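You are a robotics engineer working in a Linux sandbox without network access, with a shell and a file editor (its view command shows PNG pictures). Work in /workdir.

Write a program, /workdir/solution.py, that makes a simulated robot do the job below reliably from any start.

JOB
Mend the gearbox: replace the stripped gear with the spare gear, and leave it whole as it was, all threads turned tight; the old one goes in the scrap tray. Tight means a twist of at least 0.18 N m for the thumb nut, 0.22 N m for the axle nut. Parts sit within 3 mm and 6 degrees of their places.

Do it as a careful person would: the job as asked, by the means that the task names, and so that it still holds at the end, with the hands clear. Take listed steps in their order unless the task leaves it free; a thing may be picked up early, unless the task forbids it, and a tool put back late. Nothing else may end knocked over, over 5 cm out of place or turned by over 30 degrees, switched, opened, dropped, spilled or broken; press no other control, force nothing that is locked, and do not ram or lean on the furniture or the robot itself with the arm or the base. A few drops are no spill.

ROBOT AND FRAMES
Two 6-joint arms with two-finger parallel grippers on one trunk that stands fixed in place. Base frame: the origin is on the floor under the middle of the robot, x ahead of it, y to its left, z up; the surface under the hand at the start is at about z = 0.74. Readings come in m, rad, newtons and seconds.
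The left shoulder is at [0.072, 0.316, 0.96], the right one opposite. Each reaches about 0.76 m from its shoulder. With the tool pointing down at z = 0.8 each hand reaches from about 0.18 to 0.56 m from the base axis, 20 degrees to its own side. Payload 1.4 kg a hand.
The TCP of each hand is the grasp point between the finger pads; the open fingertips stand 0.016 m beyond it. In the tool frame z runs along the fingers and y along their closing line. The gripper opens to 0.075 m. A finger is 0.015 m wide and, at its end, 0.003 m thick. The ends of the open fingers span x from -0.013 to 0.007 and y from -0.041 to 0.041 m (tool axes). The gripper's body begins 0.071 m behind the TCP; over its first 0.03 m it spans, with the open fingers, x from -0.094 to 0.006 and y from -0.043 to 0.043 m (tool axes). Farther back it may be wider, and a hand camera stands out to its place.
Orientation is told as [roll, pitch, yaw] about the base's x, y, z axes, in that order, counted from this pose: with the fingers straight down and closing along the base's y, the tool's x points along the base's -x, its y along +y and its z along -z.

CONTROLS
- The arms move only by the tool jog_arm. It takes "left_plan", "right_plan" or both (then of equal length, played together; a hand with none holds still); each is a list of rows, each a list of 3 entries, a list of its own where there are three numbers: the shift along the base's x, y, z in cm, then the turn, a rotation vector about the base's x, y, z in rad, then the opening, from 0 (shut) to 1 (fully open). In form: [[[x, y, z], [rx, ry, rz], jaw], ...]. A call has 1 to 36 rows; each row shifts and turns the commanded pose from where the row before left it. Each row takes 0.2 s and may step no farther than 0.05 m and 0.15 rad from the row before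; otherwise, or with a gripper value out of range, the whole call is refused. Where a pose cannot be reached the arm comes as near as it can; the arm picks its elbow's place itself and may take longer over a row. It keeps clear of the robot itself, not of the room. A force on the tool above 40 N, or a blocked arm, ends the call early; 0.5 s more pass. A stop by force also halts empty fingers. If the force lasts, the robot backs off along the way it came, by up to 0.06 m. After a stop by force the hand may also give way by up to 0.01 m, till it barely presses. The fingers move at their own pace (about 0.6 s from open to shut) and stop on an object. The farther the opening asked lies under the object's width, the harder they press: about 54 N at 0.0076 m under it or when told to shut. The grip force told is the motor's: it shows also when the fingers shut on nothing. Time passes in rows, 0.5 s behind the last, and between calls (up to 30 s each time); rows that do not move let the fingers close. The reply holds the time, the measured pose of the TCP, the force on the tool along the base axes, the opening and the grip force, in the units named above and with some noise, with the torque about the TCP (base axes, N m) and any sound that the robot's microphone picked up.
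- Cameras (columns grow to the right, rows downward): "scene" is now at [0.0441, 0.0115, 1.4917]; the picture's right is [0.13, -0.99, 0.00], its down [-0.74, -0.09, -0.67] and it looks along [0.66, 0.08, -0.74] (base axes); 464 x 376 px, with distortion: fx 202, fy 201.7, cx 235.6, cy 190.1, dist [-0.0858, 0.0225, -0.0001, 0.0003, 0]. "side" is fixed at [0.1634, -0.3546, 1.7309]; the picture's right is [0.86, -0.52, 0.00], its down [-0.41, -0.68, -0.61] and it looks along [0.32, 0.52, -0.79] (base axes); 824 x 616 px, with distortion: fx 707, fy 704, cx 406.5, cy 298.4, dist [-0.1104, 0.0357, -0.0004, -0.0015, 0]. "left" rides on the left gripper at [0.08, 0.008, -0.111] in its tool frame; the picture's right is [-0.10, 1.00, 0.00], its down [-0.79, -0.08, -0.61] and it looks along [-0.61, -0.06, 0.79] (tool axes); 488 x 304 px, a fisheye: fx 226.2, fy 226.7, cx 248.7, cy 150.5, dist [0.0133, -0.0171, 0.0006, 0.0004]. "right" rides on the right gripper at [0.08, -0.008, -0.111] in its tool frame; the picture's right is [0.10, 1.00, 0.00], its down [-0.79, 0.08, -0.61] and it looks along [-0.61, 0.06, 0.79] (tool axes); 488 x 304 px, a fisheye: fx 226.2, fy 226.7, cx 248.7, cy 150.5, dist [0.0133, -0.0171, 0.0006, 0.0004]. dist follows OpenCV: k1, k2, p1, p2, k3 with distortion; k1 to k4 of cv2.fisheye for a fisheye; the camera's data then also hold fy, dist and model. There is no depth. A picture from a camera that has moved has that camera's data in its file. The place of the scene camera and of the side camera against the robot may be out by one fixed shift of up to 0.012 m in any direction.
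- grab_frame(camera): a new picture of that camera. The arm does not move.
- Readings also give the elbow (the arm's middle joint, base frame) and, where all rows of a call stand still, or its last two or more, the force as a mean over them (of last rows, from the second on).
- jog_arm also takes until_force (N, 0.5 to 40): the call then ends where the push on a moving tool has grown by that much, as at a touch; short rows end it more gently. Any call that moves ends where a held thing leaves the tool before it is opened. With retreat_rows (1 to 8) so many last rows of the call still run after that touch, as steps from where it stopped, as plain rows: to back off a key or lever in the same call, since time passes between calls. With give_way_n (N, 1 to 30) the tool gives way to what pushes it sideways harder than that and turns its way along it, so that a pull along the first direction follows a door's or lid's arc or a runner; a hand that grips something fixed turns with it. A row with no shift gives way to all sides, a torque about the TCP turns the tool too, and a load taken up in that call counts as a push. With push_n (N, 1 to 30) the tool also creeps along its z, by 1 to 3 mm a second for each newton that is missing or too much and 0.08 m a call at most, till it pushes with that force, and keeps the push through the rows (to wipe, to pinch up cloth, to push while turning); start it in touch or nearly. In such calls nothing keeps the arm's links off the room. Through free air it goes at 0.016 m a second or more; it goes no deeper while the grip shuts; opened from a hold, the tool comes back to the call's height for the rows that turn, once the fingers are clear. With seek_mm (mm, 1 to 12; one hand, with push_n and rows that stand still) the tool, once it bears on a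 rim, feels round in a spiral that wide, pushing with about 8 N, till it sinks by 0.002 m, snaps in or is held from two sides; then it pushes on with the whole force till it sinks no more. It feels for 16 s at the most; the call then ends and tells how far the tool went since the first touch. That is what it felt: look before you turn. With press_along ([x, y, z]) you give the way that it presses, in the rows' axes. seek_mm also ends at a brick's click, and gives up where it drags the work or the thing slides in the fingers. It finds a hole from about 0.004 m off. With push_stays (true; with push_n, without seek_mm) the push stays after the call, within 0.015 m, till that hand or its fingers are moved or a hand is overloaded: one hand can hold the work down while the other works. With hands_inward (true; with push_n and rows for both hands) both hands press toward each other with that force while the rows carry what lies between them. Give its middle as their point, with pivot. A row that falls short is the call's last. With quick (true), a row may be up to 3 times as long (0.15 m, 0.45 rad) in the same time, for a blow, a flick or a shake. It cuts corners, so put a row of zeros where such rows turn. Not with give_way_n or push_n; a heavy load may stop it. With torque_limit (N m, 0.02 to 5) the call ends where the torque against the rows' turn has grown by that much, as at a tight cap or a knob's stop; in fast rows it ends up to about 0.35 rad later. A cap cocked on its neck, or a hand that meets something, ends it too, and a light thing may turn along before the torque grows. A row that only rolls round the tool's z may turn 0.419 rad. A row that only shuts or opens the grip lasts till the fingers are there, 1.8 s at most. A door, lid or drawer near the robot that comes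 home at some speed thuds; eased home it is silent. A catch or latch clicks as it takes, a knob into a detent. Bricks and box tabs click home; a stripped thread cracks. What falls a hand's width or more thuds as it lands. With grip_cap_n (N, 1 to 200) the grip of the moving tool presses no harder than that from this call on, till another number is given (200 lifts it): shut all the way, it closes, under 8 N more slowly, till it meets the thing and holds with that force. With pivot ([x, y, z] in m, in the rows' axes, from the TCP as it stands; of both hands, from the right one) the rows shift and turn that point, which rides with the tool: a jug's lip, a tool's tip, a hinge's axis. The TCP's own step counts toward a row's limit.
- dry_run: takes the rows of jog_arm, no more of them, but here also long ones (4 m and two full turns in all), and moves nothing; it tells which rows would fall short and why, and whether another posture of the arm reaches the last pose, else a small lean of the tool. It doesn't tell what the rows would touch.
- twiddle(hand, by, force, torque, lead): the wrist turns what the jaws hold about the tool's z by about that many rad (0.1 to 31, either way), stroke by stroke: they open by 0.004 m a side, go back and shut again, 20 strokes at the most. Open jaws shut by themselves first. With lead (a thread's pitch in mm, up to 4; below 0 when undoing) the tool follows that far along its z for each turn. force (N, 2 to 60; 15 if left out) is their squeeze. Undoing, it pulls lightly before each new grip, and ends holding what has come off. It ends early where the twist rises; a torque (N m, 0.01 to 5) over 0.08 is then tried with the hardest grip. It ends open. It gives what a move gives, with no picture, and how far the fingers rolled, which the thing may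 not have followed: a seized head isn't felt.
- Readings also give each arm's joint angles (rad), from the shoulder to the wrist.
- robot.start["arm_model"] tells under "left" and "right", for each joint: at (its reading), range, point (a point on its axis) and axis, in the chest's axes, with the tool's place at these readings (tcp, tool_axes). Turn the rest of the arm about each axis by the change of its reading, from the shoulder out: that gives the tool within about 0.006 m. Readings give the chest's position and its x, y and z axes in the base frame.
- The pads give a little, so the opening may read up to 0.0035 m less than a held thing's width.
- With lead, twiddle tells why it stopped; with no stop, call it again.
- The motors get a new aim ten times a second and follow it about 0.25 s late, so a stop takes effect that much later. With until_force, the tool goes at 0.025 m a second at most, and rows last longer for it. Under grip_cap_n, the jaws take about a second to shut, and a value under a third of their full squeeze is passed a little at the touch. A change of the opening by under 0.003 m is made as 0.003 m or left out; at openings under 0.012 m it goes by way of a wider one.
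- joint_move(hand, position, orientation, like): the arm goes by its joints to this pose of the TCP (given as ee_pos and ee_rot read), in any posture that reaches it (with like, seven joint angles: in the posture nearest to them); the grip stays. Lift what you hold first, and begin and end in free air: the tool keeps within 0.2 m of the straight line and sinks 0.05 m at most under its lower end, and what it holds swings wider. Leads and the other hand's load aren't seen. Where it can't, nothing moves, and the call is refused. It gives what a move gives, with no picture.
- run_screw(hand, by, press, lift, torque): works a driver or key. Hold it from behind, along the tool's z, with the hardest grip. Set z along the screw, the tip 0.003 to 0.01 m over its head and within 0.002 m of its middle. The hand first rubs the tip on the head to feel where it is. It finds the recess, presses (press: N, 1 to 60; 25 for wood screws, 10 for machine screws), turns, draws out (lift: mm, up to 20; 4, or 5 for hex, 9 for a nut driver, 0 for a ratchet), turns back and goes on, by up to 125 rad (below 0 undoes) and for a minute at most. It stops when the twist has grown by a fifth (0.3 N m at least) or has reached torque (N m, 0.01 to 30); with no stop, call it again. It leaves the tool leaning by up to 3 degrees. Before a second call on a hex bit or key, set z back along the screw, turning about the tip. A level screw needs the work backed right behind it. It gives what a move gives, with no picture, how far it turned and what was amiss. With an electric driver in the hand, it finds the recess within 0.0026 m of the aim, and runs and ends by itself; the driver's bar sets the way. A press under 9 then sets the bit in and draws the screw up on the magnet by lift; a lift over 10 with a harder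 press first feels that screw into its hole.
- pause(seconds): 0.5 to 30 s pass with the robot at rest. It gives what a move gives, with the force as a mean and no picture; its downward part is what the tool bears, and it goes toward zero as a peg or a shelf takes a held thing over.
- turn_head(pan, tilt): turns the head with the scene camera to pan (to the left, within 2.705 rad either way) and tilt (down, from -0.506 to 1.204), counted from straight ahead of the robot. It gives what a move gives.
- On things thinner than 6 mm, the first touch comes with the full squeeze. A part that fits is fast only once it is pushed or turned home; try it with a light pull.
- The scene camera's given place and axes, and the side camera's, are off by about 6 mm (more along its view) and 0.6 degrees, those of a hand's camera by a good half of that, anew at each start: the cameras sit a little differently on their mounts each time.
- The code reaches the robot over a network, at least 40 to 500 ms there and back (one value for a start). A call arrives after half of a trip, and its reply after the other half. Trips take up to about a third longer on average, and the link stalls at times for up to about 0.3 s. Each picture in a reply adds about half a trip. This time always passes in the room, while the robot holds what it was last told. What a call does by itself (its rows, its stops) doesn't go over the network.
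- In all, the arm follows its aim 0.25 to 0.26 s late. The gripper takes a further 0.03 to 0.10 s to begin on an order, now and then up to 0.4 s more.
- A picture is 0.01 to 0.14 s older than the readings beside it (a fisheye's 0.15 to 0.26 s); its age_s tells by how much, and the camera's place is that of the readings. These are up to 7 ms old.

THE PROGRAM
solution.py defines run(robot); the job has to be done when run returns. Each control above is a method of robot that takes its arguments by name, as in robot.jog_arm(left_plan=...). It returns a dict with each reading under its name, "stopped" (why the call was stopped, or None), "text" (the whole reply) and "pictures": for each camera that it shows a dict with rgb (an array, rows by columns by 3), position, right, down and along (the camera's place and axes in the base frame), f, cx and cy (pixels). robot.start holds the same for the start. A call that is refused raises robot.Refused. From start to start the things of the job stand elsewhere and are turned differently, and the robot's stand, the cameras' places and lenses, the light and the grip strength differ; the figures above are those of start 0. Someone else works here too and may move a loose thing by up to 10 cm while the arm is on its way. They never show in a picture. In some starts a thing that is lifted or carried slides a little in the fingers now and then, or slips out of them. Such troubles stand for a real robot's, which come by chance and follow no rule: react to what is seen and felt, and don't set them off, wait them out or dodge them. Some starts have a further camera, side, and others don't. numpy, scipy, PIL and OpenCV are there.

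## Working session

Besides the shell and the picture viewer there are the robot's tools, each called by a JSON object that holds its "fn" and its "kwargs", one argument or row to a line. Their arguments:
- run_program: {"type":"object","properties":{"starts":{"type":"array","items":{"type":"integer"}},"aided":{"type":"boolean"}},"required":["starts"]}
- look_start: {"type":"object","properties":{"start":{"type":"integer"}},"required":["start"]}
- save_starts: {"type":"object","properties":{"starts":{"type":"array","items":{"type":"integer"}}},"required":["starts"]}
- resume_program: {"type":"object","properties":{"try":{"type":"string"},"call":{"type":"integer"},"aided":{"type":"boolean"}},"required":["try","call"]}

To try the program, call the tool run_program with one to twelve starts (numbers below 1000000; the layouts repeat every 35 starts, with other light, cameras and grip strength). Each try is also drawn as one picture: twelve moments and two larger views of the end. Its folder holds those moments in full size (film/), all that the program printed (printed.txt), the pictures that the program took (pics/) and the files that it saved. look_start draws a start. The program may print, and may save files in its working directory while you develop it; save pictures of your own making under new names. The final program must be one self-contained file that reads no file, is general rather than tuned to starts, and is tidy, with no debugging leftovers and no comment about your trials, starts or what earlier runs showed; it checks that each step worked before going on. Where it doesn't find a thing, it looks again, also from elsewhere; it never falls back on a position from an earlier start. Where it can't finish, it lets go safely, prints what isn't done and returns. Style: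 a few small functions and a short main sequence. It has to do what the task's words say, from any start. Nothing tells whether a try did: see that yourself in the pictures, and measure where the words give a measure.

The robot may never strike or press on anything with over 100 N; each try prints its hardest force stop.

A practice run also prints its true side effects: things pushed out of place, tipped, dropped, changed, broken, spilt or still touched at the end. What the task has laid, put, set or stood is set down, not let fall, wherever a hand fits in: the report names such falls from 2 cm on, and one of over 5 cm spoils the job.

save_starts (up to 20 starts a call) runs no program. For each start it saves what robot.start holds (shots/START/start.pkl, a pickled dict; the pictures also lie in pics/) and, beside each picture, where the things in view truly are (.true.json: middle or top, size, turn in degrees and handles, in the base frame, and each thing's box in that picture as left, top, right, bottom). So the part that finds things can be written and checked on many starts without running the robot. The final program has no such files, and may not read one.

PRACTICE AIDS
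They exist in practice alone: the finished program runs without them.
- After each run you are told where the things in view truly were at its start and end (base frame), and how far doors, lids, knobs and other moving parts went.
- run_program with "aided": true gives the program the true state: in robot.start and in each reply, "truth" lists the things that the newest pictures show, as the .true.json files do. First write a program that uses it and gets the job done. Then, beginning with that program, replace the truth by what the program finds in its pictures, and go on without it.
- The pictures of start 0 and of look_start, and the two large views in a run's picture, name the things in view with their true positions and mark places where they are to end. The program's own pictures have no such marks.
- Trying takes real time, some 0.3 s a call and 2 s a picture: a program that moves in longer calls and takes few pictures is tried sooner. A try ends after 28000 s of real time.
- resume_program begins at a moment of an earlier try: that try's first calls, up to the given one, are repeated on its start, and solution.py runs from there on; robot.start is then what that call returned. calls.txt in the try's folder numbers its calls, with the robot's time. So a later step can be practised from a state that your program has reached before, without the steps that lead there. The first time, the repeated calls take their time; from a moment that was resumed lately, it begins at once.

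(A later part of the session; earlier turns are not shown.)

View /workdir/tmp/a.png

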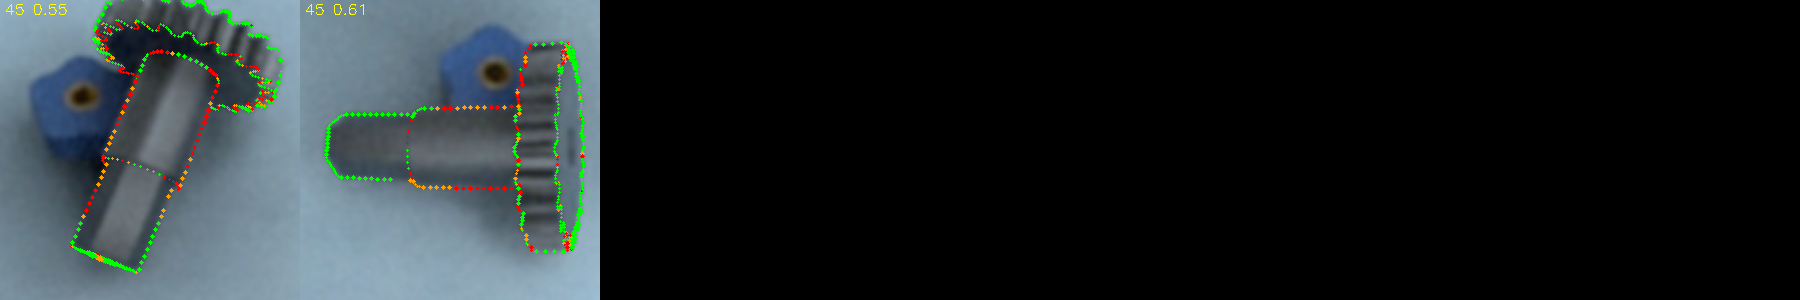

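```bash
cd /workdir; ls; wc -l src/*.py
```

```text
__pycache__
attic
build.py
dev.py
list.txt
mont.py
mounts.pkl
old
old2
ov.py
pics
rows.py
runs
seg.sh
shots
solution.py
src
start0
summ.py
tmp
tools_list.py
tools_list2.py
  240 src/arm.py
  205 src/bench.py
  631 src/job.py
   85 src/parts.py
  470 src/vis.py
 1631 total
```

```bash
cd /workdir; cat src/vis.py
```

```text
from itertools import product

import cv2
import numpy as np
from scipy import ndimage
from scipy.spatial.transform import Rotation as Rot


# ---------------------------------------------------------------- poses

def rotation(vector):
    return cv2.Rodrigues(np.asarray(vector, float))[0]


def rotvec(R):
    return Rot.from_matrix(R).as_rotvec()


def pose(p=(0, 0, 0), R=np.eye(3)):
    T = np.eye(4)
    T[:3, :3], T[:3, 3] = R, p
    return T


def upright(p=(0, 0, 0), yaw=0.0):
    return pose(p, rotation([0, 0, yaw]))


def yaw_of(T):
    return np.arctan2(-T[0, 1], T[1, 1])


def apply(T, X):
    return X @ T[:3, :3].T + T[:3, 3]


def inv(T):
    return np.linalg.inv(T)


def norm(v):
    return np.linalg.norm(v, axis=-1)


def unit(v):
    return v / norm(v)[..., None]


def twist(d, pivot):
    """The motion that shifts pivot by d[:3] and turns about it by d[3:]."""
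    R = rotation(d[3:])
    return pose(pivot + d[:3] - R @ pivot, R)


def moved(T, d):
    return pose(T[:3, 3] + d[:3], rotation(d[3:]) @ T[:3, :3])


def difference(A, B):
    """The shift and turn that lead from pose B to pose A."""
    return np.r_[A[:3, 3] - B[:3, 3], rotvec(A[:3, :3] @ B[:3, :3].T)]


def raised(T, dz):
    return pose([0, 0, dz]) @ T


def wrapped(angle, period=2 * np.pi):
    return (angle + period / 2) % period - period / 2


def ramp(x, low, high):
    return np.clip((x - low) / (high - low), 0, 1)


# ---------------------------------------------------------------- pictures

TABLE_Z = 0.74
TABLE_RGB = np.array([105., 135., 155.])
TABLE, RED, YELLOW, BLUE, BLACK, METAL, WHITE, BROWN, BRASS, LIGHT, ANY = range(11)


def sample(image, uv):
    uv = uv.astype(np.float32)
    return cv2.remap(image, uv[..., 0], uv[..., 1], cv2.INTER_LINEAR, borderMode=cv2.BORDER_REPLICATE)


def table_colour(raw):
    px = cv2.GaussianBlur(raw, (0, 0), 2).reshape(-1, 3) + 1
    blue = np.log(px[:, 2] / px[:, 0])
    lit = px[:, 1] > 0.6 * np.percentile(px[:, 1], 75)
    top = np.percentile(blue[lit], 85)
    return np.median(px[lit & (np.abs(blue - top) < 0.08)], 0)


def likeness(rgb):
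    """How well each pixel fits each material, from 0 to 1."""
    r, g, b = np.log(np.moveaxis(np.maximum(rgb, 0), -1, 0) + 6)
    light, cool = np.exp(g), b - r
    red = ramp(r - g, 0.25, 0.55) * ramp(g - b, 0.7, 0.4)
    yellow = ramp(g - b, 0.3, 0.65) * ramp(r - g, 0.75, 0.5)
    blue = ramp(cool, 0.52, 0.75)
    table = ramp(cool, 0.12, 0.27) * ramp(cool, 0.68, 0.52) * ramp(light, 30, 60)
    plain = (1 - red) * (1 - yellow) * (1 - blue)
    black = ramp(light, 100, 65) * plain
    white = ramp(light, 40, 110) * ramp(cool, 0.3, 0.17) * plain
    brown = ramp(-cool, 0.1, 0.35) * (1 - red)
    brass = np.maximum(ramp(-cool, 0.05, 0.4) * ramp(r - g, 0.9, 0.55), 0.3 * black)
    metal, anything = 0.3 + 0.7 * plain, np.ones_like(r)
    return np.stack([table, red, yellow, blue, black, metal, white, brown, brass, 1 - black, anything], -1)


class View:
    """A picture, balanced on the table's colour, with its camera at pose T. free marks the usable pixels."""

    def __init__(self, pic):
        R = np.array([pic['right'], pic['down'], pic['along']]).T
        self.T = pose(pic['position'], Rot.from_matrix(R).as_matrix())
        self.f, self.c = np.array([pic['f'], pic.get('fy', pic['f'])]), np.array([pic['cx'], pic['cy']])
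        self.fisheye = pic.get('model') == 'fisheye'
        self.k = np.asarray(pic['dist'], float)[:4 if self.fisheye else 2]
        raw = pic['rgb'].astype(np.float32)
        self.size = np.array(raw.shape[1::-1])
        self.rgb = cv2.GaussianBlur((raw * (TABLE_RGB / table_colour(raw))).astype(np.float32), (0, 0), 0.6)
        self.dx, self.dy = (cv2.Scharr(self.rgb, cv2.CV_32F, *order) / 32 for order in ((1, 0), (0, 1)))
        self.likeness = likeness(self.rgb)
        v, u = np.indices(raw.shape[:2])
        lit = (cv2.GaussianBlur(raw.max(2), (0, 0), 2) > 8) | (np.hypot(u - self.c[0], v - self.c[1]) < 0.9 * self.f[0])
        self.free = cv2.erode(lit.astype(np.uint8), np.ones((9, 9), np.uint8))

    def bulge(self, a):
        return 1 + sum(k * np.minimum(a, 1.5) ** (2 * i + 2) for i, k in enumerate(self.k))

    def project(self, X):
        P = (X - self.T[:3, 3]) @ self.T[:3, :3]
        r = np.hypot(P[..., 0], P[..., 1]) + 1e-12
        a = np.arctan2(r, P[..., 2]) if self.fisheye else r / np.maximum(P[..., 2], 1e-3)
        return P[..., :2] * (a * self.bulge(a) / r)[..., None] * self.f + self.c

    def rays(self, uv):
        m = (uv - self.c) / self.f
        a = d = norm(m) + 1e-12
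        for _ in range(6):
            a = d / self.bulge(a)
        a = a if self.fisheye else np.arctan(a)
        return np.concatenate([m * (np.sin(a) / d)[..., None], np.cos(a)[..., None]], -1) @ self.T[:3, :3].T

    def pixels(self, uv):
        ij = np.clip(np.round(uv).astype(int), 0, self.size - 1)
        return ij[..., 1], ij[..., 0]

    def is_free(self, uv):
        return np.all((uv > 2) & (uv < self.size - 3), -1) & (self.free[self.pixels(uv)] > 0)


# ---------------------------------------------------------------- shapes

ANGLES = np.linspace(0, 2 * np.pi, 721)


def polar(radius):
    return np.c_[np.cos(ANGLES), np.sin(ANGLES)] * np.reshape(radius, (-1, 1))


def hexagon(flat):
    return flat / np.cos(wrapped(ANGLES, np.pi / 3))


def toothed(count, root, tip):
    return np.interp(np.abs(wrapped(ANGLES * count / (2 * np.pi), 1)), [0.115, 0.305], [tip, root])


def spaced(line, z, step):
    """Evenly spaced points along a level line at height z."""
    length = np.r_[0, np.cumsum(norm(np.diff(line, axis=0)))]
    even = np.linspace(0, length[-1], max(20, int(length[-1] / step)) + 1)
    return np.c_[np.interp(even, length, line[:, 0]), np.interp(even, length, line[:, 1]), np.full(len(even), z)]


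class Solid:
    """An upright box (size: a pair of half widths) or tube (size: its radius, or radii by angle), given in mm.

    edges names those that show well: top, bottom, sides, and the rim of the hole above and underneath."""

    def __init__(self, material, size, z0, z1, edges='tbs', x=0.0, y=0.0, yaw=0.0, bore=0.0):
        self.material, self.edges, self.T = material, edges, upright([x / 1e3, y / 1e3, 0], yaw)
        self.z, self.bore, self.size = np.array([z0, z1]) / 1e3, bore / 1e3, np.array(size) / 1e3
        self.is_box, self.is_round = self.size.size == 2, self.size.size == 1
        self.outline = self.size * [[1, 1], [-1, 1], [-1, -1], [1, -1], [1, 1]] if self.is_box else polar(self.size)
        self.radius = norm(self.outline).max()
        step = 0.002 if self.is_box or self.is_round else 0.0012
        self.rims = [spaced(self.outline, z, step) for z, key in zip(self.z, 'bt') if key in edges]
        self.rims += [spaced(polar(self.bore), z, step) for z, key in zip(self.z, 'uh') if key in edges]
        scales = np.linspace(self.bore / self.radius, 1, int((self.radius - self.bore) / 0.003) + 2)
        rings = [(scale, z) for scale in scales for z in self.z] + [(1, z) for z in np.arange(*self.z, 0.003)[1:]]
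        self.points = apply(self.T, np.vstack([spaced(self.outline * scale, z, 0.003) for scale, z in rings]))

    def hit(self, o, d):
        """The distance along each ray from o to this solid, both in the solid's frame."""
        d = np.where(np.abs(d) < 1e-9, 1e-9, d)
        near, far = np.sort((self.z[:, None] - o[2]) / d[:, 2], 0)
        if self.is_box:
            for i in (0, 1):
                a, b = np.sort((np.array([-1, 1])[:, None] * self.size[i] - o[i]) / d[:, i], 0)
                near, far = np.maximum(near, a), np.minimum(far, b)
        else:
            flat = d[:, 0] ** 2 + d[:, 1] ** 2
            mid = -(d[:, :2] @ o[:2]) / flat
            off = o[:2] @ o[:2] - mid ** 2 * flat
            outer, inner = (np.sqrt(np.maximum(r ** 2 - off, 0) / flat) for r in (self.radius, self.bore))
            near, far = np.maximum(near, mid - outer), np.minimum(far, mid + outer)
            near = np.where(np.abs(near - mid) < inner, mid + inner, near)
        near = np.where((near < far) & (near > 0), near, np.inf)
        if not self.is_box and not self.is_round:
            i = np.flatnonzero(np.isfinite(near))
            t = near[i] + (far[i] - near[i]) * np.linspace(0, 1, 10)[:, None] ** 2
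            x, y = o[0] + t * d[i, 0], o[1] + t * d[i, 1]
            inside = np.hypot(x, y) < np.interp(np.arctan2(-y, -x) + np.pi, ANGLES, self.size)
            near[i] = np.where(inside, t, np.inf).min(0)
        return near

    def lines(self, o):
        """Polylines along the edges that may show from o."""
        if 's' not in self.edges:
            return self.rims
        bearing = unit(self.outline - o[:2]) @ [-o[1], o[0]]
        levels = max(4, int(np.ptp(self.z) / 0.002))
        return self.rims + [np.linspace(np.r_[c, self.z[0]], np.r_[c, self.z[1]], levels)
                            for c in self.outline[[bearing.argmin(), bearing.argmax()]]]


def placed(parts):
    return [(solid, part.T @ solid.T) for part in parts for solid in part.solids]


def cast(parts, origin, rays):
    """The distance to, and the material of, the first solid along each ray."""
    depth, material = np.full(len(rays), np.inf), np.full(len(rays), TABLE)
    for solid, T in placed(parts):
        to = apply(T, np.array([0, 0, solid.z.mean()])) - origin
        close = np.flatnonzero((rays @ to) ** 2 > to @ to - solid.radius ** 2 - np.ptp(solid.z) ** 2 / 4)
        if len(close):
            t = solid.hit((origin - T[:3, 3]) @ T[:3, :3], rays[close] @ T[:3, :3])
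            material[close[t < depth[close]]] = solid.material
            depth[close] = np.minimum(depth[close], t)
    return depth, material


# ---------------------------------------------------------------- laying shapes on a picture's edges

def normals(view, X, along):
    """Normals of edge points in the picture, and how many pixels of edge each point stands for."""
    tangent = (view.project(X + 0.05 * along) - view.project(X)) * 20
    return unit(tangent[:, ::-1] * [-1, 1] + 1e-9), norm(tangent)


def visible_edges(view, parts, others):
    """The parts' edge points that show: places, normals, materials either side, weights and owners."""
    eye = view.T[:3, 3]
    lines = [(i, apply(T, line)) for i, part in enumerate(parts) for solid, T in placed([part])
             for line in solid.lines((eye - T[:3, 3]) @ T[:3, :3])]
    X, along = np.vstack([(l[1:] + l[:-1]) / 2 for _, l in lines]), np.vstack([np.diff(l, axis=0) for _, l in lines])
    owner = np.concatenate([np.full(len(l) - 1, i) for i, l in lines])
    uv, (normal, length) = view.project(X), normals(view, X, along)
    i = np.flatnonzero(view.is_free(uv + 2 * normal) & view.is_free(uv - 2 * normal))
    i = i[cast(parts + others, eye, unit(X[i] - eye))[0] > norm(X[i] - eye) - 0.0012]
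    sides = np.array([cast(parts + others, eye, view.rays(uv[i] + s * normal[i]))[1] for s in (-1.8, 1.8)])
    weight = np.minimum(length[i] / 2.5, 1) * np.where(sides[0] == sides[1], 0.4, 1)
    return X[i], normal[i], sides, weight, owner[i]


def find_edges(view, X, normal, sides, reach):
    """The best few edges in the picture across each point: their offsets in pixels, and their scores."""
    s = np.arange(-reach - 2, reach + 2.1, 0.5)
    grid = view.project(X)[:, None] + s[None, :, None] * normal[:, None]
    dx, dy = sample(view.dx, grid), sample(view.dy, grid)
    across = norm(dx * normal[:, :1, None] + dy * normal[:, 1:, None])
    total = np.sqrt((dx ** 2 + dy ** 2).sum(2)) + 1e-3
    free = view.is_free(grid)
    fit = [view.likeness[(*view.pixels(grid), material[:, None])] * free for material in sides]
    here = across[:, 4:-4]
    score = (here >= across[:, 3:-5]) * (here > across[:, 5:-3]) * ramp(here, 2, 14) * (across / total)[:, 4:-4] ** 4
    score *= (0.05 + fit[0][:, :-8]) * (0.05 + fit[1][:, 8:]) * free[:, 4:-4]
    before, after = across[:, 2:-6], across[:, 6:-2]
    offset = s[4:-4] + np.clip(0.5 * (after - before) / np.maximum(2 * here - before - after, 1e-3), -0.5, 0.5)
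    best = np.argsort(-score, 1)[:, :4]
    return np.take_along_axis(offset, best, 1), np.take_along_axis(score, best, 1)


def jacobian(view, X, normal, pivot):
    uv = view.project(X)
    G = np.stack([((view.project(X + 1e-5 * e) - uv) * normal).sum(1) for e in np.eye(3)], 1) / 1e-5
    return np.hstack([G, np.cross(X - pivot, G)])


def match(offset, score, predicted, sigma):
    """How surely each point has an edge near its predicted offset, and where that is."""
    p = score * np.exp(-0.5 * ((offset - predicted[:, None]) / sigma) ** 2)
    total = p.sum(1) + 1e-12
    return total / (total + 0.1), (p * offset).sum(1) / total


def settle(J, edges, weight, slack, so_far, reach):
    """The step that lays the points on the edges found, trusting ever nearer ones only; and how surely each lies."""
    step = np.zeros(len(slack))
    for sigma in np.repeat(np.geomspace(reach / 2, 0.6, 6), 3):
        sure, target = match(*edges, J @ step, sigma)
        Jw = J.T * sure * weight / (sigma ** 2 + 1)
        step = np.linalg.solve(Jw @ J + np.diag(slack ** -2), Jw @ target - so_far / slack ** 2)
    return step, sure


def align(view, parts, others, pivot, slack, reach=(8, 3, 2), held=None):
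    """Move the camera (about pivot) and the parts, each within its slack, till the parts' edges lie on the picture's.

    Notes in each part how much of its edges should show and what share of these was found."""
    if not parts:
        return
    slack = np.concatenate([slack] + [part.slack for part in parts]) + 1e-6
    so_far = np.zeros(len(slack))
    for part in parts:
        part.shown = part.found = 0.0
    for r in reach:
        X, normal, sides, weight, owner = visible_edges(view, parts, others)
        if len(X) < 8:
            return
        J = np.zeros((len(X), 1 + len(parts), 6))
        J[:, 0] = -jacobian(view, X, normal, pivot) * np.array([part is not held for part in parts])[owner, None]
        J[range(len(X)), 1 + owner] = jacobian(view, X, normal, np.array([part.T[:3, 3] for part in parts])[owner])
        step, sure = settle(J.reshape(len(X), -1), find_edges(view, X, normal, sides, r), weight, slack, so_far, r)
        so_far += step
        shake = twist(step[:6], pivot)
        view.T = shake @ view.T
        for i, (part, d) in enumerate(zip(parts, step[6:].reshape(-1, 6))):
            part.T = shake @ moved(part.T, d) if part is held else moved(part.T, d)
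            part.shown = weight[owner == i].sum()
            part.found = (sure * weight)[owner == i].sum() / (part.shown + 1)


def swivelled(view, parts):
    """The camera's pose, panned and tilted to where the parts best cover their own colours in the picture."""
    eye, rays = view.T[:3, 3], view.rays(np.argwhere(view.free[::4, ::4])[:, ::-1] * 4.0)
    material = cast(parts, eye, rays)[1]
    rays, material = rays[material != TABLE], material[material != TABLE]
    evidence = view.likeness * (1 - view.likeness[..., :1])
    turns = [rotation(view.T[:3, :2] @ angles) for angles in product(np.linspace(-0.14, 0.14, 29), repeat=2)]
    R = max(turns, key=lambda R: evidence[(*view.pixels(view.project(eye + rays @ R)), material)].sum())
    return pose(eye, R @ view.T[:3, :3])


def agreement(view, part, others):
    """The share of a part's edges that the picture has where the part is thought to be."""
    X, normal, sides, weight, _ = visible_edges(view, [part], others)
    if len(X) < 8:
        return 0.0
    return match(*find_edges(view, X, normal, sides, 2), np.zeros(len(X)), 1.0)[0] @ weight / (weight.sum() + 1)


def find_turn(view, part, others):
    """Turn a part about its axis to where its teeth, lobes or holes fit the picture best."""
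    step = np.pi if part.is_long else 0.0015 / part.radius
    start, turns, scores = part.T, wrapped(np.arange(0, part.period - 1e-6, step), part.period), []
    for turn in turns:
        part.T = start @ upright(yaw=turn)
        scores.append(agreement(view, part, others))
    part.T = start @ upright(yaw=turns[np.argmax(scores)]) if scores else start


# ---------------------------------------------------------------- finding things

STEP = 0.003


def square(half):
    n = int(half / STEP)
    return np.moveaxis(np.mgrid[-n:n + 1, -n:n + 1], 0, -1) * STEP


def footprint(part, yaw):
    """The part's materials as seen from above, the cells that show it, and a ring of cells around it."""
    gap = 0.003 + np.ptp(part.solids[0].z) / 2
    cells, known = square(part.radius + gap + 0.012), part.T
    part.T = upright(yaw=yaw)
    rays = unit(np.insert(cells.reshape(-1, 2), 2, -10.0, 1))
    material = cast([part], np.array([0, 0, 10.0]), rays)[1].reshape(cells.shape[:2])
    part.T, away = known, ndimage.distance_transform_edt(~ndimage.binary_fill_holes(material != TABLE)) * STEP
    return material, material != TABLE, (away > gap) & (away < gap + 0.01)


def likely_poses(view, part, centre, span, others, backdrop=TABLE):
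    """Scores and upright poses, level with centre and within span of it, where the picture looks most like the part."""
    middle, eye = part.solids[0].z.mean() + 0.003, view.T[:3, 3]
    grid = np.insert(square(span + part.radius), 2, middle, 2) + centre
    uv, hidden = view.project(grid), np.isfinite(cast(others, eye, unit(grid - eye).reshape(-1, 3))[0])
    free = (view.is_free(uv) & ~hidden.reshape(grid.shape[:2])).astype(np.float32)
    like = view.likeness[view.pixels(uv)] * free[..., None]
    like[..., 1:ANY] *= 1 - like[..., :1]
    total = lambda image, cells: cv2.filter2D(image, -1, cells.astype(np.float32), borderType=cv2.BORDER_CONSTANT)
    yaws, scores = np.arange(16 if part.is_long else 1) * np.pi / 16, []
    for yaw in yaws:
        material, inside, ring = footprint(part, yaw)
        fit = sum(total(like[..., m], material == m) for m in np.unique(material[inside]))
        around = total(like[..., backdrop], ring) / (total(free, ring) * 0.8 + ring.sum() * 0.2)
        scores.append(fit / (total(free, inside) * 0.6 + inside.sum() * 0.4) * around ** 2)
    best, turn = np.max(scores, 0), yaws[np.argmax(scores, 0)]
    peaks = np.argwhere((best == ndimage.maximum_filter(best, 15)) & (best > 0.12))
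    peaks = [tuple(ij) for ij in peaks if all(norm(grid[tuple(ij)][:2] - p.T[:2, 3]) > 0.02 for p in others)]
    peaks = sorted(peaks, key=lambda ij: -best[ij])[:3]
    return [(best[ij], upright(grid[ij] - [0, 0, middle], turn[ij])) for ij in peaks]


def stray_places(view, part, others):
    """Places, on the table or on other things, where the picture has a part's colour and nothing known accounts for it."""
    eye, body = view.T[:3, 3], part.solids[0]
    rays = view.rays(np.argwhere(np.ones_like(view.free))[:, ::-1].astype(float))
    depth, expected = cast(others, eye, rays)
    depth = np.minimum(depth, (eye[2] - TABLE_Z) / np.maximum(-rays[:, 2], 0.1))
    like = view.likeness.reshape(len(rays), -1)
    odd = like[:, body.material] * (1 - like[range(len(rays)), expected]) * (1 - like[:, TABLE])
    blobs = ndimage.label(ndimage.binary_opening(odd.reshape(view.free.shape) * view.free > 0.4, np.ones((3, 3))))[0]
    for pixels in ndimage.value_indices(blobs.ravel(), ignore_value=0).values():
        distance, ray = np.percentile(depth[pixels], 20), unit(rays[pixels].mean(0))
        if 0.15 < len(pixels[0]) * (distance / view.f[0]) ** 2 / cv2.contourArea(body.outline.astype(np.float32)) < 2.5:
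            yield eye + ray * (distance + part.middle[2] / ray[2])


def colour_gain(view, part, others):
    """By how much the part's outline holds its own colours rather than those of what would show without it."""
    eye, uv = view.T[:3, 3], view.project(apply(part.T, part.points[::5]))
    uv = uv[view.is_free(uv)]
    (near, own), (far, other) = (cast(things, eye, view.rays(uv)) for things in ([part], others))
    like, shows = view.likeness[view.pixels(uv)], np.flatnonzero(near < far)
    return (like[shows, own[shows]] - like[shows, other[shows]]).sum() / (len(shows) + 5)


def lies(part, middle):
    """Poses, upright and upside down first, in which a part may lie about its middle."""
    turns = np.arange(8 if part.is_long else 1) * np.pi / 8
    for tilt, count in zip(np.radians([0, 180, 35, 65, 90, 115, 145]), (1, 1, 6, 8, 12, 8, 6)):
        for angles in product(np.arange(count) * 2 * np.pi / count, [tilt], turns):
            yield pose(middle, Rot.from_euler('ZYZ', angles).as_matrix()) @ pose(-part.middle)


def fit_lie(views, part, T, others, slack, reach):
    """Fit a part to each picture in turn, beginning at T; its score, its pose and whether the pictures bear that out."""
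    part.T, part.slack, scores = T, np.repeat(slack, 3), []
    for view in views:
        ray, gap = part.T[:3, 3] - view.T[:3, 3], apply(part.T, part.points)[:, 2].min() - TABLE_Z
        if gap < 0.02:
            part.T = pose(-ray * gap / ray[2]) @ part.T
        align(view, [part], others, view.T[:3, 3], np.zeros(6), reach)
        scores.append((part.found, np.sqrt(part.shown), colour_gain(view, part, others)))
    found, size, colour = np.transpose(scores)
    return (found * size) @ (1 + colour), part.T, found.mean() > 0.35 and colour.max() > 0.3


def find_lie(views, part, p, others):
    """The pose of a part that lies in any way near p, if these pictures show it."""
    fits = []
    for view in views:
        q = min(stray_places(view, part, others), key=lambda q: norm(q - p), default=p + 1)
        if norm(q - p) < 0.05:
            reach = (int(max(4, 0.35 * view.f[0] * part.radius / norm(q - view.T[:3, 3]))), 4, 2)
            rough = [fit_lie([view], part, T, others, (0.005, 0.2), reach) for T in lies(part, q)]
            for _, part.T, _ in rough[:2] + sorted(rough[2:], key=lambda fit: -fit[0])[:6]:
                find_turn(view, part, others)
                T = fit_lie(views, part, part.T, others, (0.003, 0.1), (4, 2))[1]
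                fits.append(fit_lie(views, part, T, others, (0.002, 0.05), (3, 2)))
    _, T, borne_out = max(fits, key=lambda fit: fit[0], default=(0, None, False))
    return T if borne_out else None
```

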